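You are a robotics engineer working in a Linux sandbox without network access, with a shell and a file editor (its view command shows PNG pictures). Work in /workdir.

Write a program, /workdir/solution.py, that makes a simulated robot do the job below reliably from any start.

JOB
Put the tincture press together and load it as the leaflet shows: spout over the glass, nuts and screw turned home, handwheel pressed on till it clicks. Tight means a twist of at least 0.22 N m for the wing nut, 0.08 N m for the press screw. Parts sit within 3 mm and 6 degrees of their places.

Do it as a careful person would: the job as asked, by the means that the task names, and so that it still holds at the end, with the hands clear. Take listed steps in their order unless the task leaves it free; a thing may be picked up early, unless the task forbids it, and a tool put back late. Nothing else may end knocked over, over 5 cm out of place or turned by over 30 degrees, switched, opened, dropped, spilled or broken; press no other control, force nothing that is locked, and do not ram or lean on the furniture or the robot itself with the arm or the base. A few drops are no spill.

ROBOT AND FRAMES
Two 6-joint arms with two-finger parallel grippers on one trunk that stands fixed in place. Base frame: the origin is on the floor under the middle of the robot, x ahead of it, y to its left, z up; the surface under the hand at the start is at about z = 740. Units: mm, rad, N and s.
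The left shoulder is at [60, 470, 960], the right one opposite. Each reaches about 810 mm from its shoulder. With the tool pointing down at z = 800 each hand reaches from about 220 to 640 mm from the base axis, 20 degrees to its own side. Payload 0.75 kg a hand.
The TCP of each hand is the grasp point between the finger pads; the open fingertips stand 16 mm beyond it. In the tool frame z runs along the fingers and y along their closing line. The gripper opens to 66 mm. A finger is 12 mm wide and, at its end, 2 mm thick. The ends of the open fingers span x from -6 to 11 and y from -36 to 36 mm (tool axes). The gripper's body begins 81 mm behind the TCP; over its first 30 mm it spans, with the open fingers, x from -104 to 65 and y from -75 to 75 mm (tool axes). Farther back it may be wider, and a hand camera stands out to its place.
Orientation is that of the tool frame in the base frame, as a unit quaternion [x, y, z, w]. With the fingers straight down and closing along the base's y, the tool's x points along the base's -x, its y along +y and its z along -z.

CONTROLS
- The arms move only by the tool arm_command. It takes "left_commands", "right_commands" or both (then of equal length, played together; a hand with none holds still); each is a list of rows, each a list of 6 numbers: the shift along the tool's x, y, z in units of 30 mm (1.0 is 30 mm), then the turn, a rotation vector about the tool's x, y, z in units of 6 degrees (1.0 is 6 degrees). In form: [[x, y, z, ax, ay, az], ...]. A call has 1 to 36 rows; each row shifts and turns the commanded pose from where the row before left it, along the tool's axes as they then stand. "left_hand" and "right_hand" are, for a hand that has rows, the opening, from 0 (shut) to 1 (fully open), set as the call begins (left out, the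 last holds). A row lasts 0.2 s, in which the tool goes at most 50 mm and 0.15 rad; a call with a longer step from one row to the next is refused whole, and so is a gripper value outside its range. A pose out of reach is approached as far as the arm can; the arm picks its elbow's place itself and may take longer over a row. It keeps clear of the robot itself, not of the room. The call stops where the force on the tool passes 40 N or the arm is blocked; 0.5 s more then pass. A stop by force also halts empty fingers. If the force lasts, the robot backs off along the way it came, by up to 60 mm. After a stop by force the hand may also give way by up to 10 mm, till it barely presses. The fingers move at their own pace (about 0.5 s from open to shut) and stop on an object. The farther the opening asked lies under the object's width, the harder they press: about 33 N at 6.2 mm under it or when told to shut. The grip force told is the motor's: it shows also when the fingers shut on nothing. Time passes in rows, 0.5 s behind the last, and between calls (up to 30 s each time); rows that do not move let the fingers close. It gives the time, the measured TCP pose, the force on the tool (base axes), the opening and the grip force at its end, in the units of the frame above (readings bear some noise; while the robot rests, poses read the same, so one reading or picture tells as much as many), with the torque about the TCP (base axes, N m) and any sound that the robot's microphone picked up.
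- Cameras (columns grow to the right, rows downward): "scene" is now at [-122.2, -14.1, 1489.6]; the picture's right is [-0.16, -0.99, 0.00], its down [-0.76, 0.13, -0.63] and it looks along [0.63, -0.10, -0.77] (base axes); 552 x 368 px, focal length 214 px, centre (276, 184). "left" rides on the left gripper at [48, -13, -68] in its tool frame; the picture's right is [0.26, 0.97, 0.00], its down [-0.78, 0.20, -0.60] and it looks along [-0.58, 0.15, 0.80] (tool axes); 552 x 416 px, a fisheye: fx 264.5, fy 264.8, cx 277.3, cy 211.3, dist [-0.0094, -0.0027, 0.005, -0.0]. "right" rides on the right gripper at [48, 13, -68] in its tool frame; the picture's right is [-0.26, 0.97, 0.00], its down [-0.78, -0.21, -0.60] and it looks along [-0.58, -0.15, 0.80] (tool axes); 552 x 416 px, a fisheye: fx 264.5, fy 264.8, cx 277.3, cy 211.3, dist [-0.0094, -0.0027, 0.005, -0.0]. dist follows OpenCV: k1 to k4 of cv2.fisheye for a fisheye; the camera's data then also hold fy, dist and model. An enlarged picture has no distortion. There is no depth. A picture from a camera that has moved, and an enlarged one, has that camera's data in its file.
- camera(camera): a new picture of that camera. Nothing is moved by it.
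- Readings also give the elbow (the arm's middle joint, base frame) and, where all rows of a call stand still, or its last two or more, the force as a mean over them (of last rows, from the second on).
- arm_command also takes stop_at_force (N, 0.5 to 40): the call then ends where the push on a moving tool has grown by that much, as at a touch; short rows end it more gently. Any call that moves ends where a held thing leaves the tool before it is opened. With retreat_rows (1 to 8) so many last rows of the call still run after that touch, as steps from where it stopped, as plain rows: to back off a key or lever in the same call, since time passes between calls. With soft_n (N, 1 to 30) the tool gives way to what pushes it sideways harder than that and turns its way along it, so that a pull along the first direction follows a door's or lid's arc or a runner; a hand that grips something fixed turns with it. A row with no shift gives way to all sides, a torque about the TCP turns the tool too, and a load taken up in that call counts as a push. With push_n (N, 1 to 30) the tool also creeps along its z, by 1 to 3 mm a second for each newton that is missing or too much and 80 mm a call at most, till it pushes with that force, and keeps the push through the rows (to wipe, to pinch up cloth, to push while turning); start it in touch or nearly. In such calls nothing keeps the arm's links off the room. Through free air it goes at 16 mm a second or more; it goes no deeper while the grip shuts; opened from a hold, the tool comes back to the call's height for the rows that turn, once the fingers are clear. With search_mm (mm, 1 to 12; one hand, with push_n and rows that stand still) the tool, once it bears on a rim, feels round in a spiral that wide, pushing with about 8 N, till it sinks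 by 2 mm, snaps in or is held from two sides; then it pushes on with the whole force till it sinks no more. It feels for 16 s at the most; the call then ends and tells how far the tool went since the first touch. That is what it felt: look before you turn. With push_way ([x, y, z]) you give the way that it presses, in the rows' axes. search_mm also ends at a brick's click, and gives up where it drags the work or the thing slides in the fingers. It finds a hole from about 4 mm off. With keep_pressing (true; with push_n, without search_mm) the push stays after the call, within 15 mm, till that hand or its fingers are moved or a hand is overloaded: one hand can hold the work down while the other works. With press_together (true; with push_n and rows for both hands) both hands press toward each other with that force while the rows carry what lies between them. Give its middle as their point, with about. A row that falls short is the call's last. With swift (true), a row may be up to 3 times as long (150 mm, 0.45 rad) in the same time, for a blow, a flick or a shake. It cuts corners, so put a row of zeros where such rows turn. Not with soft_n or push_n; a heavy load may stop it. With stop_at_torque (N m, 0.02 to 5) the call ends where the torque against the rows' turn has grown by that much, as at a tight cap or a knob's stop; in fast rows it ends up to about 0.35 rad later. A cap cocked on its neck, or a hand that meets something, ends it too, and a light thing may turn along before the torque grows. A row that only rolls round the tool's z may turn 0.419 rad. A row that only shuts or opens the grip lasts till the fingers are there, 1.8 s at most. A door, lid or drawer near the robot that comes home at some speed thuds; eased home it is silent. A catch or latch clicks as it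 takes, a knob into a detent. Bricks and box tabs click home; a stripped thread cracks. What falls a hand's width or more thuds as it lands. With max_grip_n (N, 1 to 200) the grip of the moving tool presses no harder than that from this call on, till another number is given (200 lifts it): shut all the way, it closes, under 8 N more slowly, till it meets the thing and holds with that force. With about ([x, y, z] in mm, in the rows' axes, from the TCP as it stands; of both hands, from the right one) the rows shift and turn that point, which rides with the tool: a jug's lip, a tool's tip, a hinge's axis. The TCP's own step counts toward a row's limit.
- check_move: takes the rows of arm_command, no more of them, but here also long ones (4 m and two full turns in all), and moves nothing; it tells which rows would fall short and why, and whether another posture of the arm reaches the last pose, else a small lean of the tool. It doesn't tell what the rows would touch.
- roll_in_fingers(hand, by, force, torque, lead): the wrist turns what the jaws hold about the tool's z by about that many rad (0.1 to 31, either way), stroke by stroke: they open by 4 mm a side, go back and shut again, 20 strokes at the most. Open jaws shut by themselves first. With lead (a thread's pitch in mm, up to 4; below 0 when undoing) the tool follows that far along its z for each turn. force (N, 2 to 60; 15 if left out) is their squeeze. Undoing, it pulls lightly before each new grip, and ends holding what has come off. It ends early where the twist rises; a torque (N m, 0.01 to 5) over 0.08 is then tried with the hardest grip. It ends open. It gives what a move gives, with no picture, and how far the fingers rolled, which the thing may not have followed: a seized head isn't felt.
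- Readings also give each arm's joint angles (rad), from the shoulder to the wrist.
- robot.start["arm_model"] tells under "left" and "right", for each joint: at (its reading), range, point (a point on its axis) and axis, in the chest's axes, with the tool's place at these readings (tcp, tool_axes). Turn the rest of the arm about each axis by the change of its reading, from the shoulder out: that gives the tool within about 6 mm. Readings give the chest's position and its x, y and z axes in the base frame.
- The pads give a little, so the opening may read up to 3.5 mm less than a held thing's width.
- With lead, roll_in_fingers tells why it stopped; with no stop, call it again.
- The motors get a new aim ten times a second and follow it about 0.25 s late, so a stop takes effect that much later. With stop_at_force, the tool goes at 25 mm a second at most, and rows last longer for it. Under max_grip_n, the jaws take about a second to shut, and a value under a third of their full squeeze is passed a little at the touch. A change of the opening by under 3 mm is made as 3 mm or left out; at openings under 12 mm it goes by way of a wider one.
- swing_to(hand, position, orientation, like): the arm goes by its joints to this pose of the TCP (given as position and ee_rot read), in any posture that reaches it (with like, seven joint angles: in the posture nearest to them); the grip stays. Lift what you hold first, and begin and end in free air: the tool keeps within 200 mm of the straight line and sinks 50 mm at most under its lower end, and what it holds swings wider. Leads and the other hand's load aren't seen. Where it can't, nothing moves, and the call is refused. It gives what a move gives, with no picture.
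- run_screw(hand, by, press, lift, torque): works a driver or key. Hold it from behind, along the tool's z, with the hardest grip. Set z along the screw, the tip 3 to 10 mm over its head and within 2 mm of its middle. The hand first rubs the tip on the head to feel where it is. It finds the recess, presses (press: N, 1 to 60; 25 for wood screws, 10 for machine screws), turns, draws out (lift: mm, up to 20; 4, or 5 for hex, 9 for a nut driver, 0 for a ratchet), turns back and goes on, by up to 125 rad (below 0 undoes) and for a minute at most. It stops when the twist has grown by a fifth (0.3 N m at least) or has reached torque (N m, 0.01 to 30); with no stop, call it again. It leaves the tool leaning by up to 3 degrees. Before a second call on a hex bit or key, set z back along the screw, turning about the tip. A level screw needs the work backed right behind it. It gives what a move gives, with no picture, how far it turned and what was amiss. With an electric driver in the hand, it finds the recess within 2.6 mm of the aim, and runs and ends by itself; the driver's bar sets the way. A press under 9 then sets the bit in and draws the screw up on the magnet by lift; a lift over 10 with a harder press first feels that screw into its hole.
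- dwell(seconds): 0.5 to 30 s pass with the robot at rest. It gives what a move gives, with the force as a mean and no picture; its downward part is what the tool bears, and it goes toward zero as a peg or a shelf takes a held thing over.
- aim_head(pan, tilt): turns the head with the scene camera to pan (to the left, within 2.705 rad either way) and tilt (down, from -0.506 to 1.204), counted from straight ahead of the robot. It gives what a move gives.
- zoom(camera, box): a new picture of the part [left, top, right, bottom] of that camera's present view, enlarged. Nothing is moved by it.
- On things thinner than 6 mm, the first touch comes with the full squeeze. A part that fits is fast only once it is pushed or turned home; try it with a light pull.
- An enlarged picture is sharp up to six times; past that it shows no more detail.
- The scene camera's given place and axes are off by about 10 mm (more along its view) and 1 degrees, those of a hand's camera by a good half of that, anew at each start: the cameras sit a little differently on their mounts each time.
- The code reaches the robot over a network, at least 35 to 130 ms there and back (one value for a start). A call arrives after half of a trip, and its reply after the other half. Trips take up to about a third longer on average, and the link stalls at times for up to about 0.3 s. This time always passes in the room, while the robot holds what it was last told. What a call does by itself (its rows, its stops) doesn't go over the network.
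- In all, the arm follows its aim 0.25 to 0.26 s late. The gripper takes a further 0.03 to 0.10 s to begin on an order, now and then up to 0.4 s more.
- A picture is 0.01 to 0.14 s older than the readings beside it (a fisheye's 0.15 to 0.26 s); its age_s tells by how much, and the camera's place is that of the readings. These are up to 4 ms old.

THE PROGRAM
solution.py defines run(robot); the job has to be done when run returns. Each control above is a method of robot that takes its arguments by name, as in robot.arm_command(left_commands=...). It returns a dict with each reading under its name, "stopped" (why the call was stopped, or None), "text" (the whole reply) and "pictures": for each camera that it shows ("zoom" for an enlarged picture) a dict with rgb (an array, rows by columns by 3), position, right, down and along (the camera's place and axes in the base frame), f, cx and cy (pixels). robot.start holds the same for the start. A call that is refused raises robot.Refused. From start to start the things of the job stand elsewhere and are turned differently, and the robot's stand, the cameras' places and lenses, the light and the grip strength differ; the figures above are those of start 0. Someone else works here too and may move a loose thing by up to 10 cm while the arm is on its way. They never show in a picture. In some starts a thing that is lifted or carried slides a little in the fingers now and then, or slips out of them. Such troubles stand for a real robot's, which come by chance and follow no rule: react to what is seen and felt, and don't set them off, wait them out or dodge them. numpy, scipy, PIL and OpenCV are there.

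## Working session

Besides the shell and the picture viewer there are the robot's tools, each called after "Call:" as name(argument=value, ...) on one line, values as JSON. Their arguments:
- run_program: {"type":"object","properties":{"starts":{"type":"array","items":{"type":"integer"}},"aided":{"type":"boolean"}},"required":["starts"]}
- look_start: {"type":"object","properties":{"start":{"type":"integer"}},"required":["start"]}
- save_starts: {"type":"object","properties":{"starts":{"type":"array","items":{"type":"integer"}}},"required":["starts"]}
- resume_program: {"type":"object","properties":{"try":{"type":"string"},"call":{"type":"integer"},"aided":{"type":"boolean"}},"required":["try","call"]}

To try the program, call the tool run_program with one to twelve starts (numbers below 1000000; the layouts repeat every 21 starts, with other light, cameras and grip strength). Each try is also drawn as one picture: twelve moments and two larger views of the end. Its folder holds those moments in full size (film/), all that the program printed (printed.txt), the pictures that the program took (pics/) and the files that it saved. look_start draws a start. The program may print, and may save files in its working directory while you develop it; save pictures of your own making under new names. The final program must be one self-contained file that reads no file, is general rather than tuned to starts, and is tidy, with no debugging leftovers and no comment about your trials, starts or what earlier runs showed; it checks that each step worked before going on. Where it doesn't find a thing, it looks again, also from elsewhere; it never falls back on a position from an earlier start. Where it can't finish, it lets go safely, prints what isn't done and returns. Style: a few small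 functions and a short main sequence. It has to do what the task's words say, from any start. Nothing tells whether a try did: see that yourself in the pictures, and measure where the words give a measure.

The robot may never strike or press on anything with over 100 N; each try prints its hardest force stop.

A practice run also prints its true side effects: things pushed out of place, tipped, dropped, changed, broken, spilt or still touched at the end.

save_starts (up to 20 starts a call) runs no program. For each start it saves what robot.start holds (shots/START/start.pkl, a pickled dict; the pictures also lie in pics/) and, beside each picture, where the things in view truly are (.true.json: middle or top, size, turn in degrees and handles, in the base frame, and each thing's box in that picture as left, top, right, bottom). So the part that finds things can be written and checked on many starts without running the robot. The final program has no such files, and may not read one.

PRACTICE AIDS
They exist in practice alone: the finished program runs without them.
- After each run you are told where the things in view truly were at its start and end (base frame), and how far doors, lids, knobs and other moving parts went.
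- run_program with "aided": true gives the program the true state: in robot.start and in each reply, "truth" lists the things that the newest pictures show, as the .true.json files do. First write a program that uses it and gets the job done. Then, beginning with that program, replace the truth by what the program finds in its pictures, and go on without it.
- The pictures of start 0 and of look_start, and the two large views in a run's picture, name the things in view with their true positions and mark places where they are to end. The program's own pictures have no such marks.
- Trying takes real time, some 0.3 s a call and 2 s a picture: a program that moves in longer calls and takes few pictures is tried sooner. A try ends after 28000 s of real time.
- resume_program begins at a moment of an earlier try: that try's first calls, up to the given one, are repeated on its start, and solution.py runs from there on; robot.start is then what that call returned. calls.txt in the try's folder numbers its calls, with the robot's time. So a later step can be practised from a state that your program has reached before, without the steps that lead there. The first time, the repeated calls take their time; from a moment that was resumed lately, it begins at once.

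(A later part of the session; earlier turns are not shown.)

```bash
cd /workdir; cat src/9_handling.py src/9r_clearing.py
```

```text
# ---------------------------------------------------------------- picking and placing

HOVER, RELAY = 45, 25      # the height to look from; the cost of setting a part down on the way
IN_HAND = np.array([2.5, 0.7, 2.5, 0.025, 0.06, 0.02])


def efforts(arm, grasps, places, terrain, rise=HOVER + 5):
    """The cost of holding a part at each of the places by each of the grasps; infinite where the arm cannot."""
    tools = places[:, None] @ np.array([grasp.tool for grasp in grasps])
    openings = np.broadcast_to([grasp.opening for grasp in grasps], tools.shape[:2])
    tilt, costs = PI - lean(tools), np.full(tools.shape[:2], np.inf)
    q, above = arm.inverse(tools), arm.inverse(pose(z=rise) @ tools)
    able = (tilt < 0.95) & arm.allows(q, 0.07) & arm.allows(above, 0.03) & (abs(q - above).max(-1) < 1)
    costs[able] = (12 * tilt[able] + 25 * np.maximum(1.0 - above[able, 2], 0) + 20 * np.maximum(0.65 - q[able, 4], 0)
                   + 4 * ~arm.allows(q[able], 0.18) + arm.misgivings(tools[able])
                   + terrain.crowding(arm, q[able], openings[able]))
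    hidden = np.maximum(-arm.side * inv(np.array([grasp.tool for grasp in grasps]))[:, 1, 3], 0)     # behind a finger
    costs += np.minimum(hidden / 7, 7) + [grasp.risk if grasp.firm else 8 for grasp in grasps]
    return costs + 30 * np.where(lean(places) < 1, lean(places) ** 2, 0)[:, None]


def free_spots(shape, room, count):
    """Poses on the table in which a shape can be set down, by a map of the room that there is round each place."""
    x, y = (RANDOM.permutation(np.argwhere(room > 30))[:20 * count] * CELL + MAP_CORNER).T
    spots = pose(x, y, TABLE, RANDOM.uniform(-PI, PI, len(x))) @ RANDOM.choice(shape.rests + shape.leans, len(x))
    return spots[room[cells(place(spots, shape.cloud))].min(1) > 20][:count]


def plan_carry(bench, part, goals, firm, later=0, limit=np.inf):
    """The first carry on the cheapest way to one of the goals, each of which may cost something later.

    Gives the arm, the grasp, the place and whether that is a goal.
    """
    shape, terrain = part.shape, bench.terrain(part)
    shared = np.hypot(MAP_X - 60, abs(MAP_Y) + 470) < 720
    near = np.hypot(MAP_X - part.pose[0, 3], MAP_Y - part.pose[1, 3]) < 200
    places = np.concatenate([[part.pose], goals])
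    costs = np.array([efforts(arm, shape.grasps, places, terrain) for arm in bench.arms])
    costs[:, 1:, [firm and not grasp.firm for grasp in shape.grasps]] = np.inf
    for relays in range(3):
        is_goal = np.arange(1, len(places)) <= len(goals)
        to_go = np.full(len(is_goal), np.inf)
        to_go[is_goal] = later
        for _ in range(2):
            holding = (costs[:, 1:] + to_go[:, None]).min(1, keepdims=True)
            to_go = np.where(is_goal, to_go, (costs[:, 1:] + holding).min((0, 2)) + RELAY)
        total = costs[:, :1] + costs[:, 1:] + (to_go + norm((places[1:] - part.pose)[:, :3, 3], axis=1) / 100)[:, None]
        if total.min() - np.min(later) < (35, 100, np.inf)[relays] or relays == 2 or shape is SCREW:
            break
        count = 14000 * 3**relays // len(shape.grasps)
        spots = np.concatenate([free_spots(shape, terrain.free * zone, count // n) for zone, n in ((shared, 1), (near, 2))])
        places = np.concatenate([places, spots])
        costs = np.hstack([costs, [efforts(arm, shape.grasps, spots, terrain) for arm in bench.arms]])
    if total.min() >= limit:
        raise OutOfReach(f"no hand can take the {shape.name} there")
    a, n, g = np.unravel_index(total.argmin(), total.shape)
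    note("plan", shape.name, bench.arms[a].name, part.pose[:2, 3], "goal" if is_goal[n] else "", places[n + 1][:3, 3], "cost %.0f+%.0f+%.0f" % (costs[a, 0, g], costs[a, n + 1, g], to_go[n]), "tilt %.2f" % (PI - lean(part.pose @ shape.grasps[g].tool)))
    return bench.arms[a], shape.grasps[g], places[n + 1], is_goal[n]


class Hold:
    """A part in a hand."""

    def __init__(self, arm, part, grasp):
        self.arm, self.part, self.grasp, self.shape, self.origin = arm, part, grasp, part.shape, part.pose
        found = inv(arm.tool) @ part.pose
        self.in_tool = pose(y=-(found @ grasp.tool)[1, 3]) @ found      # the fingers centre it

    @property
    def pose(self):
        return self.arm.tool @ self.in_tool

    @property
    def load(self):
        return place(self.in_tool, self.shape.cloud)

    def see(self):
        """Measure how the part sits between the fingers; whether it was found there."""
        view, pads = self.arm.look(self.shape, self.pose), self.arm.tool @ pose(z=8)
        rigid = self.shape is not BUNDLE    # the bundle hangs upright, and its outline is too rough to tell more
        T, support = fit(view, self.shape, self.pose, IN_HAND * np.repeat([1, rigid], 3), axes=pads)
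        to_beat = support + 0.1 * (support > 0.55)
        for swing in (0, -0.3, 0.3, -0.6, 0.6) if rigid and support < 0.8 else ():
            other, share = fit(view, self.shape, pads @ pose(pitch=swing) @ inv(pads) @ self.pose, 3 * IN_HAND, axes=pads)
            merit = share - norm(((inv(other) - inv(self.pose)) @ pads)[:3, 3]) / 100
            if merit > to_beat:
                T, support, to_beat = other, share, merit
        note("hand", self.shape.name, "%.2f" % support, "gap", self.arm.gap, untwist(inv(view.tool) @ T @ self.grasp.tool) * DEG)
        if support >= self.shape.support - 0.1:
            self.in_tool = inv(view.tool) @ T
        return support >= self.shape.support - 0.1 or not rigid

    def efforts(self, places, terrain):
        return efforts(self.arm, [Grasp(inv(self.in_tool), self.grasp.width, self.grasp.opening)], places, terrain)[:, 0]

    def check(self, bench, goal):
        """Make sure that the part is held, and not so askew that the hand cannot take it to the goal."""
        if not (-6 < self.arm.gap - self.grasp.width < 3 and self.see()):
            raise Setback(f"the {self.shape.name} is not in the hand as it should be")
        if apart(self.in_tool @ self.grasp.tool, np.eye(4)) > 9 and self.efforts(goal[None], bench.terrain())[0] > 60:
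            raise Setback(f"the {self.shape.name} has slid in the hand")


def approach(bench, arm, part, grasp):
    """Bring the open fingers round a part, aiming by the camera. They do not follow the roll of one that lies."""
    def aim():
        return part.shape.middle(part.pose) @ from_middle if lean(part.pose) > 1 else part.pose @ grasp.tool

    from_middle = inv(part.shape.middle(part.pose)) @ part.pose @ grasp.tool
    if abs(arm.gap - grasp.opening) > 3:
        arm.grip(grasp.opening)
    bench.travel(arm, pose(z=HOVER) @ aim())
    locate(bench, arm, part)
    for _ in range(3):
        tips = place(aim(), FINGER_POINTS)[:, 2].min()
        arm.settle(pose(z=np.clip(part.corners[:, 2].max() + 6 - tips, 10, HOVER)) @ aim(), 1.3)
        if locate(bench, arm, part) < 1.5:
            break
    arm.glide(aim())
    note("at", untwist(inv(aim()) @ arm.tool) * DEG, arm.force)
    if arm.stopped or arm.tool[2, 3] - arm.planned[2, 3] + arm.force[2] > 15:
        raise Setback(f"the fingers did not get round the {part.shape.name}")


def pick(bench, arm, part, grasp):
    approach(bench, arm, part, grasp)
    for _ in range(3):
        arm.grip(0, grasp.squeeze)
        if arm.gap < grasp.width + 3:
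            break
        arm.glide(pose(z=1.5) @ arm.planned)    # a gentle grip does not shut while the fingertips rub on the table
    bench.hold, part.lost, part.mounted = Hold(arm, part, grasp), True, False
    arm.glide(pose(z=HOVER) @ arm.planned, 10)


def release(arm, opening, rise=HOVER):
    """Take the strain off the arm, open the fingers and lift them."""
    arm.glide(arm.tool)
    arm.grip(opening)
    arm.glide(pose(z=rise) @ arm.planned)


def let_go(bench):
    hold, bench.hold = bench.hold, None
    bench.put(hold.part, hold.pose)
    release(hold.arm, hold.grasp.opening)


def lower(hold, goal, entry, drop=0):
    """Take the tool down to a goal in stages, feeling for the way in where the part stands on an edge."""
    def height():
        return arm.tool[2, 3] - goal[2, 3]

    arm, meant, in_vain = hold.arm, goal[:2, 3], 0
    for _ in range(int(entry - drop) // 10 + 3):
        depth = max(height() - 11, drop - 2.5)
        arm.glide(pose(z=depth) @ goal, 5)
        reached = height()
        note("depth", depth.__round__(1), (arm.tool - goal)[:3, 3], arm.force)
        if reached > max(depth + 3.5, drop + 2.6) and hold.shape is not BUNDLE:
            arm.push(6, search_mm=5)
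            note("search", (arm.tool - goal)[:3, 3], arm.force, arm.reply["text"].split("first touch")[-1][:22])
            in_vain += height() > max(reached - 3, drop + 4.5)
            goal = pose(*np.clip((arm.tool - goal)[:2, 3], -3.5, 3.5)) @ goal
        if norm(arm.tool[:2, 3] - meant) > 8 or in_vain == 2:
            break
        if height() < drop + 4.5 and depth < drop:
            return
    raise Setback(f"the {hold.shape.name} does not go down")


def set_down(bench, spot):
    """Stand the held part on the table, or the screw in its holder."""
    hold, entry = bench.hold, 32 * (bench.hold.shape is SCREW)
    bench.travel(hold.arm, pose(z=entry + 25) @ spot @ inv(hold.in_tool))
    hold.see()
    if entry:
        with suppress(Setback):
            locate(bench, hold.arm, bench.holder)
            spot = pose(*(bench.holder.pose - spot)[:2, 3]) @ spot
    hold.arm.settle(pose(z=entry + 10) @ spot @ inv(hold.in_tool), 1.5)
    if entry:
        lower(hold, spot @ inv(hold.in_tool), entry)
    else:
        hold.arm.glide(pose(z=-3.5) @ spot @ inv(hold.in_tool), 5)
    let_go(bench)
    hold.part.pose = pose(*(hold.part.pose - spot)[:2, 3]) @ spot
    locate(bench, hold.arm, hold.part, turned=True)


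def put_aside(bench):
    """Set down what is held, at a place that suits the way it now sits in the fingers."""
    hold, terrain = bench.hold, bench.terrain()
    spots = np.concatenate([[hold.origin], free_spots(hold.shape, terrain.free, 1500 * (hold.shape is not SCREW))])
    costs = hold.efforts(spots, terrain) + norm((spots - hold.origin)[:, :3, 3], axis=1) / 30 + 10 * (lean(spots) > 1)
    set_down(bench, spots[costs.argmin()])


def fetch(bench, part, goals, firm, later=0, limit=np.inf):
    """Get the part into a hand that can hold it at one of the goals; gives that goal."""
    for relays in range(6):
        arm, grasp, spot, is_goal = plan_carry(bench, part, goals, firm, later, np.inf if relays else limit)
        pick(bench, arm, part, grasp)
        bench.hold.check(bench, spot)
        if is_goal:
            return spot
        set_down(bench, spot)
    raise Setback(f"the {part.shape.name} does not get to its place")


def align(bench, seat, height):
    """Hold the part just over its seat, by what the camera shows of both; gives the tool's pose at the seat."""
    def over(z):
        return bench.base.pose @ pose(z=z) @ seat @ inv(hold.in_tool)

    hold = bench.hold
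    bench.travel(hold.arm, over(height + 14))
    for turn in range(4):
        hold.check(bench, bench.base.pose @ pose(z=hold.part.drop) @ seat)
        locate(bench, hold.arm, bench.base)
        note("off", untwist(inv(bench.base.pose @ pose(z=height) @ seat) @ hold.pose) * DEG)
        if turn and apart(hold.arm.tool, over(height)) < 1.3:
            break
        hold.arm.settle(over(height))
    return over(0)


def sits(bench, part, slack=0):
    """Whether the part is on its seat, or at most `slack` above it."""
    off = inv(bench.base.pose @ part.seat) @ part.pose
    turns = 0 if part.pitch else part.shape.turns
    turn = abs(np.angle(np.exp(1j * heading(off) * turns))) / max(turns, 1)
    errors = np.array([norm(place(off, np.array([[0, 0, part.shape.height / 2]]))[0, :2]), max(off[2, 3] - slack, -off[2, 3] - 4), lean(off), turn])
    note("SITS", part.shape.name, errors * [1, 1, 57.3, 57.3], off[2, 3].round(1))
    return np.all(errors < np.array([3.5, 2.7, min(2.2 / part.shape.radius, 0.09), 0.065]))


def seated(bench, part, slack=0):
    """Like `sits`, but a part on the press that seems to be off is measured again from elsewhere."""
    if part.mounted and not sits(bench, part, slack):
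        bench.shun()
        find(bench, part)
    return sits(bench, part, slack)


def put_on(bench, part):
    """Take a part to the press and lower it onto its seat."""
    make_room(bench, part, [], bench.base.pose)
    goal = fetch(bench, part, bench.base.pose @ pose(z=part.drop) @ part.seats, True)
    arm, seat = bench.hold.arm, pose(z=-part.drop) @ inv(bench.base.pose) @ goal
    checkpoint(bench, part.shape.name + " held")
    lower(bench.hold, align(bench, seat, part.entry + 4), part.entry, part.drop)
    let_go(bench)
    part.pose, part.mounted = bench.base.pose @ seat if part.shape is BUNDLE else part.pose, True
    locate(bench, arm, bench.base)
    locate(bench, arm, part)


# ---------------------------------------------------------------- making room

def ease(bench, shape, T, terrain):
    """The cost of the easiest grasp of a shape at T."""
    return min(efforts(arm, shape.grasps, T[None], terrain).min() for arm in bench.arms)


def outlook(bench, part, press, places=None):
    """The cost of taking a part, from where it lies or from each of the places, straight to the press at a pose."""
    before = bench.parts[:bench.parts.index(part)]
    things = [(BASE, press)] + [(other.shape, press @ other.seat) for other in before]
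    things += [(other.shape, other.pose) for other in (bench.holder, bench.screw) if other not in before + [part]]
    terrain, firm = Terrain(things, bench.beyond), [grasp for grasp in part.shape.grasps if grasp.firm]
    costs = np.min([efforts(arm, firm, part.pose[None] if places is None else places, terrain)
                    + efforts(arm, firm, press @ pose(z=part.drop) @ part.seats, terrain).min(0) for arm in bench.arms], (0, 2))
    return costs[0] if places is None else costs


def drag(bench, arm, part, grasp, shift, safe=lambda ahead: True):
    """Slide a part over the table. The arm gives under the load, so its aim leads by what it has fallen behind."""
    approach(bench, arm, part, grasp)
    arm.grip(0)
    note("post", arm.gap)
    start, way = arm.tool[:2, 3], unit(shift)
    for _ in range(int(norm(shift) / 20) + 6):
        gone = (arm.tool[:2, 3] - start) @ way
        ahead = start + way * min(gone + 24, norm(shift)) - arm.tool[:2, 3]
        note("pull", gone.round(), "off", np.cross([*way, 0], [*(arm.tool[:2, 3] - start), 0])[2].round(), (arm.tool - arm.planned)[:3, 3], arm.force)
        if not safe(ahead) or gone > norm(shift) - 4 or arm.stopped:
            break
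        arm.glide(pose(*ahead) @ arm.planned, 8)
    note("slid", gone.round(), "of", norm(shift).round(), arm.gap, arm.force, (arm.tool - arm.planned)[:3, 3], arm.reply["stopped"])
    arm.stalls += bool(arm.stopped)
    release(arm, grasp.opening)


def set_aside(bench, part, keep_off, press, staying=np.inf):
    """Move a part, if that can be done and pays, to a free place from which it will be easy to take to the press."""
    room = Terrain(bench.things(part) + keep_off, bench.beyond).free - 8
    spots = free_spots(part.shape, room, 30000 // len(part.shape.grasps))
    spots = spots[lean(spots) < 1]
    if len(spots):
        later = np.minimum(outlook(bench, part, press, pose(*spots[:, :2, 3].T, TABLE, heading(spots))), 100)
        better = later + RELAY < staying
        with suppress(OutOfReach):
            if better.any():
                set_down(bench, fetch(bench, part, spots[better], False, later[better], staying + 40))


def shift_holder(bench, part, keep_off):
    """Draw the holder aside by its screw, no farther than it may end from its place, to let a hand get at a part."""
    holder, screw = bench.holder, bench.screw
    others = bench.things(part, holder, screw)
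    room = Terrain(bench.things(holder, screw) + keep_off, bench.beyond).free

    def cost(move):
        beside = [(HOLDER, move @ holder.pose), (SCREW, move @ screw.pose)]
        return (ease(bench, part.shape, part.pose, Terrain(others + beside, bench.beyond))
                + ease(bench, SCREW, move @ screw.pose, Terrain(others + beside[:1], bench.beyond))
                + 10 * max(8 - room[cells(place(move @ holder.pose, HOLDER.cloud))].min(), 0))

    far, way = mesh((20, 36), around(12))
    move = min(pose(*-bench.holder_shift) @ pose(far * np.cos(way), far * np.sin(way)), key=cost)
    note("plan holder", move[:2, 3], cost(move), cost(np.eye(4)))
    if cost(move) < cost(np.eye(4)) - 10:
        arm, grasp, end, _ = plan_carry(bench, screw, [move @ screw.pose], True)
        drag(bench, arm, screw, grasp, move[:2, 3])
        bench.put(screw, end)
        bench.holder_shift += move[:2, 3]
        bench.put(holder, move @ holder.pose)
        locate(bench, arm, holder)
        locate(bench, arm, screw)


def draw_near(bench, bar):
    """Slide and turn the crossbar by its bushing, which is too low to carry it by, till a hand can take it across."""
    terrain, pinches = bench.terrain(bar), grasps(0, 24, ANY_WAY, 16.3, 24, 40, (0.2, 0.35, 0.5, 0.65))
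    far, way, turn = mesh((0, 20, 45, 80, 120), around(16), (0, -0.25, 0.25, -0.5, 0.5, -0.75, 0.75))
    moves = np.array([far * np.cos(way), far * np.sin(way), 0 * far, turn])
    paths = bar.pose @ pose(*moves[..., None] * np.linspace(0, 1, 5))
    room = Terrain(bench.things(bar), bench.beyond - 55).free[cells(place(paths, BAR.cloud))].min(-1)
    later = np.min([efforts(arm, BAR.grasps, paths[:, -1], terrain) for arm in bench.arms], (0, 2))
    later = np.where(room.min(1) >= min(room[0, 0], 10), later + far / 20 + 8 * abs(turn), np.inf)
    best = np.r_[0, np.argsort(later)[:80]]
    costs = np.max([[efforts(arm, pinches, stage, terrain) for arm in bench.arms] for stage in paths[best].swapaxes(0, 1)], 0)
    costs = costs / 2 + later[best, None]
    a, n, g = np.unravel_index(costs.argmin(), costs.shape)
    arm, end = bench.arms[a], paths[best[n], -1]
    note("plan draw", arm.name, bar.pose[:2, 3], end[:2, 3], "turn %.2f cost %.0f later %.0f now %.0f" % (turn[best[n]], costs.min(), later[best[n]], later[0]))
    if costs.min() < later[0]:
        approach(bench, arm, bar, pinches[g])
        arm.grip(0)
        arm.glide(pose(z=2) @ end @ pinches[g].tool, 6)
        bench.put(bar, end)
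        release(arm, pinches[g].opening)
        locate(bench, arm, bar)


def make_room(bench, part, keep_off, press):
    """Move the one thing, if there is one, that keeps the hands from a part; the crossbar may just lie too far."""
    def without(other=None):
        gone = (other, bench.holder) if other is bench.screw and part is not other else (other,)
        return ease(bench, part.shape, part.pose, bench.terrain(part, *gone))

    if without() > 30 and not part.mounted:
        blocker = min((other for other in bench.parts if not other.mounted), key=without)
        if without(blocker) < without() - 12 and blocker is bench.screw:
            shift_holder(bench, part, keep_off)
        elif without(blocker) < without() - 12:
            set_aside(bench, blocker, keep_off + [(FRAME, part.shape.middle(part.pose))], press)
        if part is bench.bar and without() > 40:
            draw_near(bench, part)
```

```bash
cd /workdir; cat src/9s_base.py src/9t_threads.py src/9z_main.py
```

```text
# ---------------------------------------------------------------- sliding the base within reach

WORKED_AT = np.array([(0, AXIS_Y, 0), (POSTS[0], AXIS_Y, 0), (POSTS[1], AXIS_Y, 0), (0, GLASS_Y, 0)])
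UPRIGHT_REACH = np.array([525, 540, 540, 575])      # of a hand that points down at each of those points
BALANCE, SPREAD = np.array([0, 15, 0]), 85          # the middle and the radius of the base's friction on the table


@dataclass(eq=False)
class Pull:
    """A straight pull at one of the posts, and the poses that the base passes through."""
    cost: float
    arm: Arm
    post: np.ndarray
    shift: np.ndarray
    path: np.ndarray


def track(bases, point):
    return place(bases, point[None])[..., 0, :2]


def shortfall(bench, bases):
    """For each pose of the base, by how much the arms fall short of the work on it."""
    far = bench.from_shoulders(place(bases, WORKED_AT))
    screw = np.maximum(far[..., 0, :] - 650, bench.from_shoulders(bench.screw.pose[:3, 3]) - 700).min(-1)
    return np.maximum((far.min(-1) - UPRIGHT_REACH).max(-1), screw)


def slides(start, post, shifts, count=12):
    """The poses that the base passes through, trailing like a cart, as its post is pulled by each of the shifts."""
    yaws, lever = [np.full(len(shifts), heading(start))], complex(*(post - BALANCE)[:2])
    for _ in range(count):
        across = np.imag(np.conj(lever * np.exp(1j * yaws[-1])) * (shifts @ [1, 1j]))
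        yaws.append(yaws[-1] + across / count / (SPREAD**2 + abs(lever) ** 2))
    line = track(start, post) + shifts[:, None] * np.linspace(0, 1, count + 1)[:, None]
    return pose(line[..., 0], line[..., 1], TABLE, np.transpose(yaws)) @ pose(*-post)


def gaps(paths, part):
    """How far the base's foot keeps from a part at each pose of the paths."""
    outline = np.vstack([part.shape.corners[::2], part.shape.edges[::8, :3]])
    return (abs(place(inv(paths) @ part.pose, outline)[..., :2]) - [100, 86]).max(-1).min(-1)


def margins(bench, bases):
    """How far the base's foot keeps inside the table's edge at each of the poses."""
    return bench.inside[cells(place(bases, rectangle(-100, 100, -86, 86, 0)))].min(-1)


def in_the_way(paths, part):
    """For each path, by how much it comes too near to a part."""
    gap = gaps(paths, part)
    return (np.minimum(gap[..., :1] - 3 + 2.5 * np.arange(gap.shape[-1]), 22) - gap).max(-1).clip(0, None)


def strain(arm, post, paths):
    """What each path asks of an arm, which is weak about its shoulder's upright axis."""
    out, runs = (track(paths, post) - arm.shoulder[:2]) @ [1, 1j], np.diff(track(paths, BALANCE) @ [1, 1j])
    drags = runs / np.hypot(abs(runs), SPREAD * np.diff(np.unwrap(heading(paths))))
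    lever = abs(np.imag(np.conj(out[:, 1:]) * drags)).max(1) * 1.1**arm.stalls
    return np.where((lever < 425) & (abs(out).max(1) < 790), 0.6 * np.maximum(lever - 330, 0), np.inf)


def pulls(bench, start, slack):
    """The pulls that spare the holder, keep to the table and end at most `slack` short of the arms' reach."""
    for post in WORKED_AT[1:3]:
        shifts = np.transpose(mesh(np.arange(220, 640, 20), np.arange(-360, 420, 20))) - track(start, post)
        paths = slides(start, post, shifts)
        keep = (norm(shifts, axis=1) > 15) & (shortfall(bench, paths[:, -1]) < slack)
        if not keep.any():
            continue
        shifts, paths = shifts[keep], paths[keep]
        gap, margin = gaps(paths, bench.holder), margins(bench, paths)
        safe = np.all((gap >= np.minimum(gap[:, :1] - 0.5, 10)) & (margin >= np.minimum(margin[:, :1], -10)), 1)
        pushed = shifts @ unit(start[:2, :3] @ post) < -0.85 * norm(shifts, axis=1)     # it may then swing either way
        costs = (RELAY + 0.03 * norm(shifts, axis=1) + 10 * abs(heading(inv(start) @ paths[:, -1])) + 40 * pushed
                 + 3 * in_the_way(paths, bench.holder) + 2 * np.maximum(25 - margin[:, -1], 0))
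        for arm in bench.arms:
            totals = np.where(safe, costs + strain(arm, post, paths), np.inf)
            yield from (Pull(totals[n], arm, post, shifts[n], paths[n]) for n in np.flatnonzero(totals < np.inf))


def rated(bench, courses):
    """Each course of pulls with its cost, that of clearing its way and that of working where it ends."""
    if not courses:
        return []
    paths = np.array([np.concatenate([pull.path for pull in course]) for course in courses])
    short, centre = shortfall(bench, paths[:, -1]), bench.from_shoulders(track(paths[:, -1], WORKED_AT[0]))
    costs = 2 * np.maximum(short + 28, 0) + 300 * (short > -5) + [sum(pull.cost for pull in course) for course in courses]
    for part in bench.parts:
        stretch = 0.15 * (np.maximum(centre - 560, 0) + np.maximum(bench.from_shoulders(part.pose[:3, 3]) - 560, 0)).min(1)
        costs += 3 * stretch if part is bench.screw else np.where(in_the_way(paths, part), RELAY, np.minimum(stretch, RELAY))
    return sorted(zip(costs, courses), key=lambda option: option[0])


def post_grasp(bench, pull):
    """The cost and the grasp with which the arm keeps the most room all through a pull."""
    grips = np.split(np.array(BASE.grasps), 2)[int(pull.post[0] > 0)]
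    fixed = [(HOLDER, bench.holder.pose), (SCREW, bench.screw.pose)]
    costs = np.max([efforts(pull.arm, grips, pose(*share * pull.shift) @ pull.path[:1], Terrain([(BASE, T)] + fixed, bench.beyond))[0]
                    for share, T in zip((0, 0.5, 1), pull.path[::6])], 0)
    return costs.min(), grips[costs.argmin()]


def plan_slide(bench):
    """The best course of one or two pulls."""
    options = rated(bench, [[pull] for pull in pulls(bench, bench.base.pose, np.inf)])
    stops = {(*(first.path[-1, :2, 3] // 60), heading(first.path[-1]) // 0.8): first for _, (first,) in options[::-1]}
    for first in stops.values():
        options += rated(bench, [[first, pull] for pull in pulls(bench, first.path[-1], -5)])[:3]
    best, grasp_cost = (np.inf, None), lru_cache(None)(lambda pull: post_grasp(bench, pull)[0])
    for cost, course in sorted(options, key=lambda option: option[0])[:200]:
        if cost + 15 > best[0]:
            break
        cost, end = cost + sum(map(grasp_cost, course)), course[-1].path[-1]
        if cost < best[0] and (shortfall(bench, end) > 0 or outlook(bench, bench.screw, end) < 60):
            best = cost, course
            note("slide", "%.0f" % cost, *[(p.arm.name[0], "%.0f+%.0f" % (p.cost, grasp_cost(p)), p.shift.round().tolist()) for p in course], end[:2, 3], "turn %.0f" % (57.3 * heading(inv(bench.base.pose) @ end)), "short %.0f" % shortfall(bench, end))
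    if best[1] is None:
        raise Setback("no hand can slide the base within reach")
    return best[1]


def clear_way(bench, path):
    """Move the parts that lie in the base's path, or that no hand could take to the press at its end."""
    one, other = (part for part in bench.parts if part.shape is NUT)
    if (one.pose - other.pose)[1, 3] * (path[-1] @ (one.seat - other.seat))[1, 3] < 0:
        one.seat, other.seat = other.seat, one.seat
    swept = [(BASE, T) for T in path] + [(FRAME, path[-1])]
    for part in bench.parts:
        staying = np.inf if in_the_way(path, part) else min(outlook(bench, part, path[-1]), 100)
        if staying > 60 and part is not bench.screw:
            make_room(bench, part, swept, path[-1])
            set_aside(bench, part, swept, path[-1], staying)


def slide(bench, pull):
    """Pull the base by a post; stop short if it is about to leave the table or to push something."""
    base, arm, post, grasp = bench.base, pull.arm, pull.post, post_grasp(bench, pull)[1]
    from_tool = (base.pose @ (pose(*post) - grasp.tool))[:2, 3]
    pushed = [part for part in bench.parts if part is not bench.screw and in_the_way(pull.path, part)]

    def safe(ahead):
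        guess = slides(base.pose, post, np.array([arm.tool[:2, 3] + from_tool - track(base.pose, post)]))[0, -1]
        T, support = fit(arm.look(), BASE, guess, [6, 6, 3, 0.02, 0.02, 0.1], axes=guess @ pose(*post), windows=(3, 2, 1.5))
        base.pose = pose(*T[:2, 3], TABLE, heading(T)) if support > BASE.support else guess
        step = slides(base.pose, post, ahead[None])[0, ::12]
        now, then = np.transpose([margins(bench, step) + 25]
                                 + [gaps(step, part) for part in bench.everything[1:] if part not in pushed])
        note("track", "%.2f" % support, untwist(inv(guess) @ T) * DEG, now.min().round(), then.min().round())
        return np.all(then > np.minimum(now - 1, 4))

    drag(bench, arm, base, grasp, pull.shift, safe)
    for part in bench.everything:
        part.lost = part is base or part in pushed or gaps(base.pose, part) < 10
    find_lost(bench)
    note("SLID", untwist(inv(pull.path[-1]) @ bench.base.pose) * DEG, "short %.0f" % shortfall(bench, bench.base.pose), "margin", margins(bench, base.pose))


def bring_base_near(bench):
    """Slide the base to where upright hands reach its studs and its screw."""
    for _ in range(10):
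        if shortfall(bench, bench.base.pose) <= 0 and outlook(bench, bench.screw, bench.base.pose) < 90:
            bench.sight_base(3)
            return clear_way(bench, bench.base.pose[None])
        course = plan_slide(bench)
        clear_way(bench, np.concatenate([pull.path for pull in course]))
        checkpoint(bench, "slide")
        slide(bench, course[0])
    raise Setback("the base does not come within reach")

# ---------------------------------------------------------------- turning and pressing

def take_upright(bench, arms, part, grasps):
    """Bring one of the hands straight down round a part, with room for its wrist to roll both ways."""
    grasps = [grasp for grasp in grasps if lean(grasp.tool) > PI - 0.01]
    tools = part.pose @ np.array([grasp.tool for grasp in grasps])
    costs = np.array([efforts(arm, grasps, part.pose[None], bench.terrain(part), 25)[0]
                      + 20 * abs(arm.side * arm.inverse(tools)[:, 5] + 0.8) for arm in arms])
    if not np.isfinite(costs.min()):
        raise Setback(f"no hand can turn the {part.shape.name}")
    a, g = np.unravel_index(costs.argmin(), costs.shape)
    approach(bench, arms[a], part, grasps[g])
    return arms[a], grasps[g]


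def tighten(arm, wanted, angle):
    """Turn on in small steps; whether the wrist's reading rose well past the wanted twist or stayed past it."""
    felt = [0, 0]
    for _ in range(int(angle / 0.02)):
        arm.send(np.vstack([arm.roll(0.02), np.zeros((2, 6))]))
        tell(arm, np.eye(4), "more")
        felt.append(arm.torque)
        if max(np.mean(felt[-3:]), felt[-1] - 0.08) >= wanted:
            return True
    return False


def run_down(bench, arm, part, grasp):
    """Turn a part down its thread in half turns, following its lead, until it bears; gives the wrist's friction."""
    friction = [0.1]
    for stroke in range(int(2 * part.drop / part.pitch) + 8):
        angle, to_go = max(2 - arm.side * arm.plan[5], 0.1), (part.pose - bench.base.pose @ part.seat)[2, 3]
        depth, share = np.clip(angle / (2 * PI) * part.pitch + (stroke == 0), 0, max(to_go, 0)), np.linspace(0, 1, 9)
        rows = arm.rows(arm.inverse(arm.planned @ pose(z=share * depth, yaw=share * angle)), turn=0.14)
        stopped = not arm.send(np.vstack([np.zeros(6), rows]), 0, stop_at_torque=0.15)
        tell(arm, bench.base.pose @ part.seat @ grasp.tool, "turn %d" % stroke)
        bears = stopped and tighten(arm, 0.15 + np.median(friction), 0.4)
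        part.pose = part.pose @ pose(z=-to_go if bears else -depth, yaw=heading(inv(part.pose) @ arm.tool @ inv(grasp.tool)))
        if bears:
            return np.median(friction)
        if abs(arm.gap - grasp.width) > 5:
            part.lost = True
            raise Setback(f"the {part.shape.name} has slipped between the fingers")
        arm.send(np.vstack([np.zeros(6), arm.roll(-PI)]), grasp.opening)
        friction.append(abs(arm.torque))
        if apart(arm.tool, arm.planned) > 1.5:
            arm.settle(arm.planned)
    raise Setback(f"the {part.shape.name} does not come tight")


def turn_home(bench, part):
    """Screw a part tight. A nut's wings slip between the pads at a high twist, so it is finished by its hub."""
    on_axis = [Grasp(pose(*-grasp.tool[:2, 3]) @ grasp.tool, grasp.width, grasp.opening)
               for grasp in part.shape.grasps if grasp.firm]
    arm, grasp = take_upright(bench, bench.arms, part, on_axis)
    friction = run_down(bench, arm, part, grasp)
    if part.shape is NUT:
        release(arm, grasp.opening)
        arm, grasp = take_upright(bench, [arm], part, grasps(0, 8, around(2), 2.5, 17, 40))
        arm.grip(0)
        if not tighten(arm, part.twist + 0.2 + friction, 1.8):
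            part.lost = True
            raise Setback("the wing nut is not tight")
    release(arm, grasp.opening)
    locate(bench, arm, bench.base)
    locate(bench, arm, part, turned=True)


def read_square(bench):
    """Turn the handwheel's seat to the screw's square, once two looks in a row agree on it."""
    screw, wheel = bench.screw, bench.wheel
    for _ in range(4):
        before = screw.pose
        if inspect(bench, screw, before) and np.cos(4 * heading(inv(before) @ screw.pose)) > 0.85:
            wheel.seat = pose(*wheel.seat[:3, 3], heading(inv(bench.base.pose) @ screw.pose))
            return
        bench.shun()
    raise Setback("the screw's square cannot be made out")


def press_home(bench, part):
    """Press on the handwheel's hub with the shut fingertips until it clicks."""
    tips = grasps(0, part.shape.height, ANY_WAY, part.shape.height, 0, 0, (0, 0.15))
    costs = np.array([efforts(arm, tips, part.pose[None], bench.terrain(part), 25)[0] for arm in bench.arms])
    a, g = np.unravel_index(costs.argmin(), costs.shape)
    arm, tool = bench.arms[a], tips[g].tool
    bench.travel(arm, pose(z=25) @ part.pose @ tool)
    locate(bench, arm, part)
    arm.grip(0)
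    arm.settle(pose(z=8) @ part.pose @ tool, 1.5)
    arm.glide(part.pose @ tool, 5)
    for force in (18, 24, 30, 30):
        if not any(hand.heard_snap for hand in bench.arms) and norm((arm.tool - part.pose @ tool)[:3, 3]) < 6:
            arm.push(force)
            tell(arm, part.pose @ tool, "press %d" % force)
    release(arm, 0)
    arm.grip(WIDEST)
    if not any(hand.heard_snap for hand in bench.arms):
        raise Setback("the handwheel does not click")


# ---------------------------------------------------------------- the job

TRIES = 10


def mount(bench, part):
    """Put one part on the press and make it fast, from whatever state it is in."""
    if part is bench.wheel and not part.mounted:
        read_square(bench)
        for arm in bench.arms:
            arm.heard_snap = False
    slack = part.drop + 3 if part.pitch or part is bench.wheel else 0
    if not seated(bench, part, slack):
        put_on(bench, part)
        if not seated(bench, part, slack):
            raise Setback(f"the {part.shape.name} did not go into its place")
    part.mounted = True
    checkpoint(bench, part.shape.name + " on")
    if part.pitch:
        turn_home(bench, part)
    if part is bench.wheel:
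        press_home(bench, part)
    if slack and not seated(bench, part):
        raise Setback(f"the {part.shape.name} is not home")
    part.pose = bench.base.pose @ pose(*part.seat[:3, 3], heading(inv(bench.base.pose) @ part.pose))


def free_hands(bench):
    """Put back what is still held, and lift the open fingers off whatever they are at."""
    hold = bench.hold
    if hold and hold.arm.gap > max(hold.grasp.width - 15, 1.5):
        try:
            put_aside(bench)
        except Setback:
            if bench.hold:
                let_go(bench)
    elif hold:
        bench.hold, hold.part.pose = None, pose(*hold.pose[:2, 3], hold.origin[2, 3]) @ pose(*-hold.origin[:3, 3]) @ hold.origin
    for arm in bench.arms:
        if arm.tool[2, 3] < TABLE + 270:
            release(arm, arm.gap + 8, 50)
        arm.grip(WIDEST)


def persist(bench, step, *arguments):
    """Do a step; after a setback, free the hands, find what is lost and try again."""
    for attempt in range(TRIES):
        try:
            if attempt:
                free_hands(bench)
            if step is not survey:
                find_lost(bench)
            return step(bench, *arguments)
        except Setback as setback:
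            note("SETBACK", setback)
            bench.shun()
            if attempt == TRIES - 1:
                raise


def run(robot):
    bench = Bench(robot)
    to_mount = list(bench.parts)
    try:
        persist(bench, survey)
        checkpoint(bench, "surveyed")
        persist(bench, bring_base_near)
        while to_mount:
            checkpoint(bench, "step%d" % (13 - len(to_mount)))
            persist(bench, mount, to_mount[0])
            to_mount.pop(0)
    except Setback as setback:
        print(f"Stopped, as {setback}. Not mounted:", ", ".join(part.shape.name for part in to_mount))
        with suppress(Setback):
            free_hands(bench)
    for arm in bench.arms:
        with suppress(Setback):
            bench.park(arm)
```

```bash
cd /workdir; cat dev/harness.py dev/note.py dev/tell.py dev/all.py dev/data.py dev/ed.py dev/t27.py dev/allplans.sh nn.sh dev/lg.py dev/mv.py; ls runs | tail -30; df -h /workdir | tail -1
```

```text
# ================================================================ development harness
import pickle, time, os, sys, resource
from PIL import Image
np.set_printoptions(precision=2, suppress=True, linewidth=220)
class Logged:
    def __init__(s, robot):
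        s.r = robot; s.start = robot.start; s.Refused = robot.Refused; s.log = [('start', {}, s.slim(robot.start))]; s.truth = {}; s.note(robot.start)
    def slim(s, out):
        return {k: (v if k != 'pictures' else {c: {a: b for a, b in p.items() if a != 'rgb'} for c, p in v.items()}) for k, v in out.items()}
    def note(s, out):
        for t in out.get('truth') or []: s.truth[t['name']] = t
    def __getattr__(s, name):
        def call(**kw):
            out = getattr(s.r, name)(**kw); s.log.append((name, kw, s.slim(out))); s.note(out); return out
        return call
    def save(s): pickle.dump(s.log, open('log.pkl', 'wb'))

NOTES = []; CHECKS = {}; FIRST = [0]; DEG = np.array([1, 1, 1, 57.3, 57.3, 57.3])
def calls(): return FIRST[0] + len(LOG.log) - 1
def note(*a):
    NOTES.append(' '.join(str(np.round(x, 1)) if isinstance(x, np.ndarray) else str(x) for x in (calls(),) + a))
def snapshot(b):
    h = b.hold
    return dict(call=calls(), beyond=b.beyond.astype(np.float16)[::4, ::4], inside=b.inside.astype(np.float16)[::2, ::2], bases=list(b.bases), seat=b.wheel.seat, seats=[p.seat for p in b.parts], holder_shift=b.holder_shift.copy(),
                sightings=[(b.arms.index(v.arm), v.read, v.in_tool, T, n) for v, T, n in b.sightings],
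                arms=[{k: np.copy(v) for k, v in vars(a).items() if k in ('offsets', 'mount_error', 'sag', 'aim', 'plan', 'way', 'fingers_seen', 'heard_snap')} for a in b.arms],
                parts=[(p.pose, p.mounted, p.lost) for p in b.everything],
                hold=h and (b.arms.index(h.arm), b.parts.index(h.part), h.grasp.__dict__, h.in_tool, h.origin))
def restore(b, st):
    import types
    for a, d in zip(b.arms, st['arms']): vars(a).update(d)
    for p, (T, m, l) in zip(b.everything, st['parts']): p.pose, p.mounted, p.lost = T, m, l
    b.beyond = st['beyond'].astype(np.float32).repeat(4, 0).repeat(4, 1); b.bases = st['bases']; b.inside = st['inside'].astype(np.float32).repeat(2, 0).repeat(2, 1) if 'inside' in st else b.inside; b.wheel.seat = st['seat']; b.holder_shift = st.get('holder_shift', np.zeros(2))
    for p, T in zip(b.parts, st.get('seats', [])): p.seat = T
    b.sightings = [(types.SimpleNamespace(arm=b.arms[a], read=r, in_tool=i), T, n) for a, r, i, T, n in st['sightings']]
    if st['hold']:
        a, p, g, T, o = st['hold']; h = b.hold = Hold.__new__(Hold)
        h.arm, h.part, h.grasp, h.shape, h.in_tool, h.origin = b.arms[a], b.parts[p], Grasp(**g), b.parts[p].shape, T, o
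def checkpoint(b, name): CHECKS[name] = snapshot(b); note('CHECKPOINT', name)
def wrap(body, resume=None):
    """resume: (run folder, checkpoint name or None)"""
    def run(robot):
        global LOG
        t0 = time.time(); LOG = Logged(robot); origin = robot.start
        if resume:
            folder = '/workdir/runs/' + resume[0]
            whole = pickle.load(open(folder + '/state.pkl', 'rb')); st = whole['checks'][resume[1]] if resume[1] else whole
            FIRST[0] = st['call']; origin = whole['origin']
            now = LOG.start; LOG.start = origin; b = Bench(LOG); LOG.start = now
            for a in b.arms: a.take(now if 'left_position' in now else origin)
            restore(b, st)
        else: b = Bench(LOG)
        try: body(b)
        except Exception: import traceback; NOTES.append(traceback.format_exc()); print(NOTES[-1].splitlines()[-1])
        LOG.save(); open('notes.txt', 'w').write('\n'.join(NOTES) + '\n')
        pickle.dump(dict(snapshot(b), checks=CHECKS, origin=origin), open('state.pkl', 'wb'))
        print('real %d' % (time.time() - t0), sum('SETBACK' in n for n in NOTES), 'setbacks', resource.getrusage(0).ru_maxrss // 1000, 'MB')
    return run
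def tell(arm, goal, tag):
    t = arm.reply['text']; snd = [l for l in t.splitlines() if any(w in l.lower() for w in ('heard',))]
    note(tag, (arm.tool - goal)[:3, 3], 'roll %.3f aim %.3f' % (arm.side * arm.read[5], arm.side * arm.aim[5]), arm.force, 'tq %.2f' % arm.torque, 'gap', arm.gap, 't', arm.reply['time'], arm.reply['stopped'] or '', *snd)

plain_run, PlainBench = run, Bench
def whole(b):
    global Bench
    Bench = lambda robot: b
    plain_run(None)
def work(bench, first):
    if first < 2: persist(bench, bring_base_near)
    for n, part in list(enumerate(bench.parts))[max(first - 2, 0):]:
        checkpoint(bench, "step%d" % (n + 2)); persist(bench, mount, part)
    for arm in bench.arms: bench.park(arm)
run = wrap(whole)
import sys, pickle, json, glob, os, time
sys.path.insert(0,'/workdir')
import numpy as np, cv2
from PIL import Image
import types
S=types.ModuleType('S'); sys.modules['S']=S
exec(compile(''.join(open(f).read() for f in sorted(glob.glob('/workdir/src/*.py'))),'S','exec'),S.__dict__)
from S import *
np.set_printoptions(precision=2, suppress=True, linewidth=220)
def picture(f):
    p=json.load(open(f.replace('.png','.json'))); p['rgb']=np.array(Image.open(f).convert('RGB')); return p
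class Stub: pass
def load_run(run):
    """arms, views (with .file, .call) of a logged run"""
    log=pickle.load(open(run+'/log.pkl','rb')); r=Stub()
    if log[0][0]=='start': r.start=dict(log[0][2]); log=log[1:]
    else: r.start=pickle.load(open('/workdir/shots/%s/start.pkl'%run.split('start')[-1],'rb'))
    r.start['pictures']={h:picture(f'{run}/pics/000_{h}.png') for h in ('left','right')}
    arms={h:Arm(r,h) for h in ('left','right')}
    files=[f for f in sorted(glob.glob(run+'/pics/*.png'),key=lambda f:int(os.path.basename(f).split('_')[0])) if '/000_' not in f]; views=[]; k=0
    for i,(name,kw,out) in enumerate(log):
        if 'left_position' in out:
            for a in arms.values(): a.take(out)
        if name in('camera','zoom'):
            if kw['camera']!='scene':
                v=View(arms[kw['camera']],picture(files[k])); v.file=files[k]; v.call=i+1; v.truth=out.get('truth'); views.append(v)
            k+=1
    return arms,views,log
def truths(s):
    T=[]
    for c in ('scene','left','right'):
        for t in json.load(open(f'/workdir/shots/{s}/pics/000_{c}.true.json'))['things']:
            if not any(u['name']==t['name'] and u['centre']==t['centre'] for u in T): T.append(t)
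    return T
KEY={'base':'BASE','glass':'GLASS','pan':'PAN','disc':'DISC','sleeve':'SLEEVE','bundle':'BUNDLE','plate':'PLATE','crossbar':'BAR','nut':'NUT','screw':'SCREW','handwheel':'WHEEL','holder':'HOLDER'}
def true_pose(t):
    k=KEY.get(t['name'].split()[-1])
    if not k: return None,None
    sh=getattr(S,k); T=pose(*t['centre'][:2],TABLE,np.radians(t['yaw']))
    if k=='PAN': T=T@pose(y=18)
    if k=='NUT': T=T@LYING
    if k=='SCREW': T=T@pose(z=8)
    return sh,T
def overlay(v,items,scale=1.0,gamma=0.8):
    im=cv2.resize((255*v.rgb**gamma).astype(np.uint8),None,fx=scale,fy=scale,interpolation=cv2.INTER_CUBIC)
    for i,(sh,T) in enumerate(items):
        _,uv,_=v.outline(sh,T,[o for j,o in enumerate(items) if j!=i])
        for u in uv: cv2.circle(im,tuple(np.round(((u+.5)*scale-.5)*16).astype(int).tolist()),18,[(255,0,255),(0,255,0),(0,255,255),(255,255,0)][i%4],-1,cv2.LINE_AA,4)
    return im
def sheet(ims,cols,out='/workdir/pics/a.png'):
    h=max(i.shape[0] for i in ims); w=max(i.shape[1] for i in ims); R=-(-len(ims)//cols); o=np.zeros((R*h,cols*w,3),np.uint8)
    for k,i in enumerate(ims):
        if i.ndim==2: i=np.dstack([i]*3)
        o[k//cols*h:k//cols*h+i.shape[0],k%cols*w:k%cols*w+i.shape[1]]=i
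    Image.fromarray(o).save(out)
STARTS=[0,2,3,4,5,7,9,11,13,14,15,17]
S.pickle=pickle; exec(open('/workdir/dev/note.py').read(),S.__dict__); DEG=S.DEG
def load_bench(run, check=None):
    whole=pickle.load(open('/workdir/runs/%s/state.pkl'%run,'rb')); st=whole['checks'][check] if check else whole
    r=Stub(); r.start=whole['origin']; b=Bench(r); S.restore(b,st)
    for a in b.arms: a.read=a.plan
    return b
def true_bench(s):
    r=Stub(); r.start=pickle.load(open('/workdir/shots/%s/start.pkl'%s,'rb')); b=Bench(r)
    for t in truths(s):
        sh,T=true_pose(t)
        for p in b.everything:
            if p.shape is sh and p.lost: b.put(p,T); break
    if b.holder.lost and not b.screw.lost: b.put(b.holder,b.screw.pose@pose(z=-8))
    if b.screw.lost and not b.holder.lost: b.put(b.screw,b.holder.pose@pose(z=8))
    m=min(p.corners[:,0].min() for p in b.everything if not p.lost)
    b.inside=np.float32(MAP_X-max(e for e in (170,206,256,264) if e<=m+(4 if e<260 else -25))); b.mark_out()
    return b
S.note=lambda *a: print(*[np.round(x,1) if isinstance(x,np.ndarray) else x for x in a]); S.checkpoint=lambda *a: None
def run_views(run, check=None):
    """bench with the calibration of a checkpoint and {call: view}"""
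    b=load_bench(run,check); R='/workdir/runs/'+run; log=pickle.load(open(R+'/log.pkl','rb')); off=pickle.load(open(R+'/state.pkl','rb'))['call']-(len(log)-1)
    files=iter(f for f in sorted(glob.glob(R+'/pics/*.png'),key=lambda f:int(os.path.basename(f).split('_')[0])) if '/000_' not in f); todo={}; last=log[0][2]
    for i,(name,kw,out) in enumerate(log):
        if 'left_position' in out: last=out
        if name in('camera','zoom'): todo[i+off]=(kw['camera'],next(files),last)
    def get(c):
        cam,f,state=todo[c]; a=b.arms[cam=='right']; a.take(state); return View(a,picture(f))
    get.calls=list(todo); return b,get
def sub(f,a,b,n=1):
    f='/workdir/src/'+f if '/' not in f else '/workdir/'+f
    s=open(f).read(); assert s.count(a)>=1,(f,a); open(f,'w').write(s.replace(a,b) if n==0 else s.replace(a,b,n))
def cut(f,a,b,new):
    f='/workdir/src/'+f; s=open(f).read(); i=s.index(a); j=s.index(b,i) if b else len(s); open(f,'w').write(s[:i]+new+s[j:])
from data import *
LINES=[]
S.note=lambda *a: LINES.append(' '.join(str(np.round(x) if isinstance(x,np.ndarray) else x) for x in a))
def pick(b,arm,part,grasp): b.held=part; b.hold=types.SimpleNamespace(part=part,check=lambda *a:0)
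def set_down(b,spot): b.put(b.held,pose(*spot[:2,3],TABLE,heading(spot)) if lean(spot)<1 else spot); b.hold=None
def slide(b,pull): b.put(b.base,pull.path[-1]); PATHS.append(pull.path)
S.pick,S.set_down,S.slide=pick,set_down,slide; S.drag=S.approach=S.release=S.Arm.grip=S.Arm.glide=lambda *a:0; S.locate=lambda *a:0; S.Bench.sight_base=lambda *a:0
for s in map(int,sys.argv[1:]):
    b=true_bench(s); LINES.clear(); PATHS=[]; t0=time.time()
    missing=[p.shape.name for p in b.everything if p.lost]; b.parts=[p for p in b.parts if not p.lost]; before=b.things(); msg='ok'
    if sum(p.shape is NUT for p in b.parts)<2:
        n=[p for p in b.everything if p.shape is NUT and p.lost]
        for k,p in enumerate(n):
            b.put(p,free_spots(NUT,b.terrain().free,1)[0]); b.parts.insert(len(b.parts)-2,p)
    try:
        S.bring_base_near(b); after=b.things(); n0=len(LINES); t1=time.time()
        for part in b.parts:
            S.make_room(b,part,[],b.base.pose); goal=S.fetch(b,part,b.base.pose@pose(z=part.drop)@part.seats,True); b.put(part,pose(z=-part.drop*(not part.pitch))@goal); part.mounted=True; b.hold=None
            if part.pitch: part.pose=pose(z=-part.drop)@goal
    except Setback as e: msg=str(e); after=b.things(); n0=len(LINES); t1=time.time()
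    print(s,msg,missing,'%.0f+%.0fs'%(t1-t0,time.time()-t1),'aside',sum(l.startswith('plan') for l in LINES[:n0]),'carries',len(LINES)-n0,'slides',len(PATHS),[l for l in LINES if l.startswith('plan holder')],[l for l in LINES if l.startswith('slide')][-1:],flush=True)
    pickle.dump(([(k.name,T) for k,T in before],[(k.name,T) for k,T in after],PATHS,list(LINES)),open('/tmp/plan%d.pkl'%s,'wb'))
#!/bin/bash
cd /workdir/dev; (python3 t27.py 0 1 2 3 4 5 6 7 8 9 > /tmp/o1 2>&1 &  python3 t27.py 10 11 12 13 14 15 16 17 18 19 20 > /tmp/o2 2>&1; wait); cat /tmp/o1 /tmp/o2 | sed "s/\[\] //g; s/\['slide//; s/'\]//; s/\. / /g; s/  */ /g; s/aside/as/; s/carries/car/; s/slides/sl/" | cut -c1-170
#!/bin/bash
# nn.sh run [from to] : outline of the notes, or all of them between two calls
f=/workdir/runs/$1/notes.txt
if [ -z "$2" ]; then grep -E "^[0-9]+ (plan|SETBACK|SLID|slid|post|search|CHECKPOINT step)|Error" $f | grep -v "CHECK" | cut -c1-${W:-130}; else awk -v a=$2 -v b=$3 '$1>=a && $1<=b' $f | grep -v CHECKPOINT | cut -c1-${W:-150}; fi
# lg.py run from to : the calls in between
from data import *
run='/workdir/runs/'+sys.argv[1]
log=pickle.load(open(run+'/log.pkl','rb')); st=pickle.load(open(run+'/state.pkl','rb')); off=st['call']-(len(log)-1)
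for i,(n,kw,o) in enumerate(log):
    if int(sys.argv[2])<=i+off<=int(sys.argv[3]) and n not in('zoom','camera','start'):
        h='left' if 'left_commands' in kw else 'right'; rows=np.array(kw.get(h+'_commands',[[0]*6]))
        heard=[l for l in o['text'].splitlines() if 'heard' in l]
        print(i+off,h[0],len(rows),'path %.0f'%(30*norm(rows[:,:3],axis=1).sum()),{k:v for k,v in kw.items() if 'commands' not in k} or '','t',o['time'],np.array(o[h+'_position']),np.array(o[h+'_force']),o[h+'_finger_gap'],np.array(o[h+'_joint angles'])[[0,1,3,4,5,6]] if os.environ.get('Q') else '',(o['stopped'] or '')[:int(os.environ.get('W',90))],*heard)
# mv.py run:call,call run:call ... : pictures of several runs
from data import *
ims=[]; H=int(os.environ.get('H',300))
for arg in sys.argv[1:]:
    run,cs=arg.split(':'); b,get=run_views(run)
    for c in map(int,cs.split(',')):
        k=max(k for k in get.calls if k<=c); im=(255*get(k).rgb**float(os.environ.get('G',.8))).astype(np.uint8)
        im=im[:,(im.shape[1]-im.shape[0])//2:][:,:im.shape[0]] if os.environ.get('SQ','1')=='1' else im
        im=cv2.resize(im,None,fx=H/im.shape[0],fy=H/im.shape[0],interpolation=cv2.INTER_AREA); cv2.putText(im,'%s %d'%(run.split('start')[1],k),(4,16),0,.55,(255,255,0),1); ims.append(im)
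sheet(ims,int(os.environ.get('C',5)))
040_start42
040_start44
040_start46
040_start47
040_start49
040_start52
040_start53
040_start54
040_start58
040_start59
042_start43
042_start45
042_start48
042_start50
042_start51
042_start55
042_start57
042_start60
042_start62
042_start79
043_start100
043_start56
043_start61
043_start63
043_start65
043_start67
043_start68
043_start69
043_start70
043_start71
/dev/vda        252G  8.0G   74G  10% /
```

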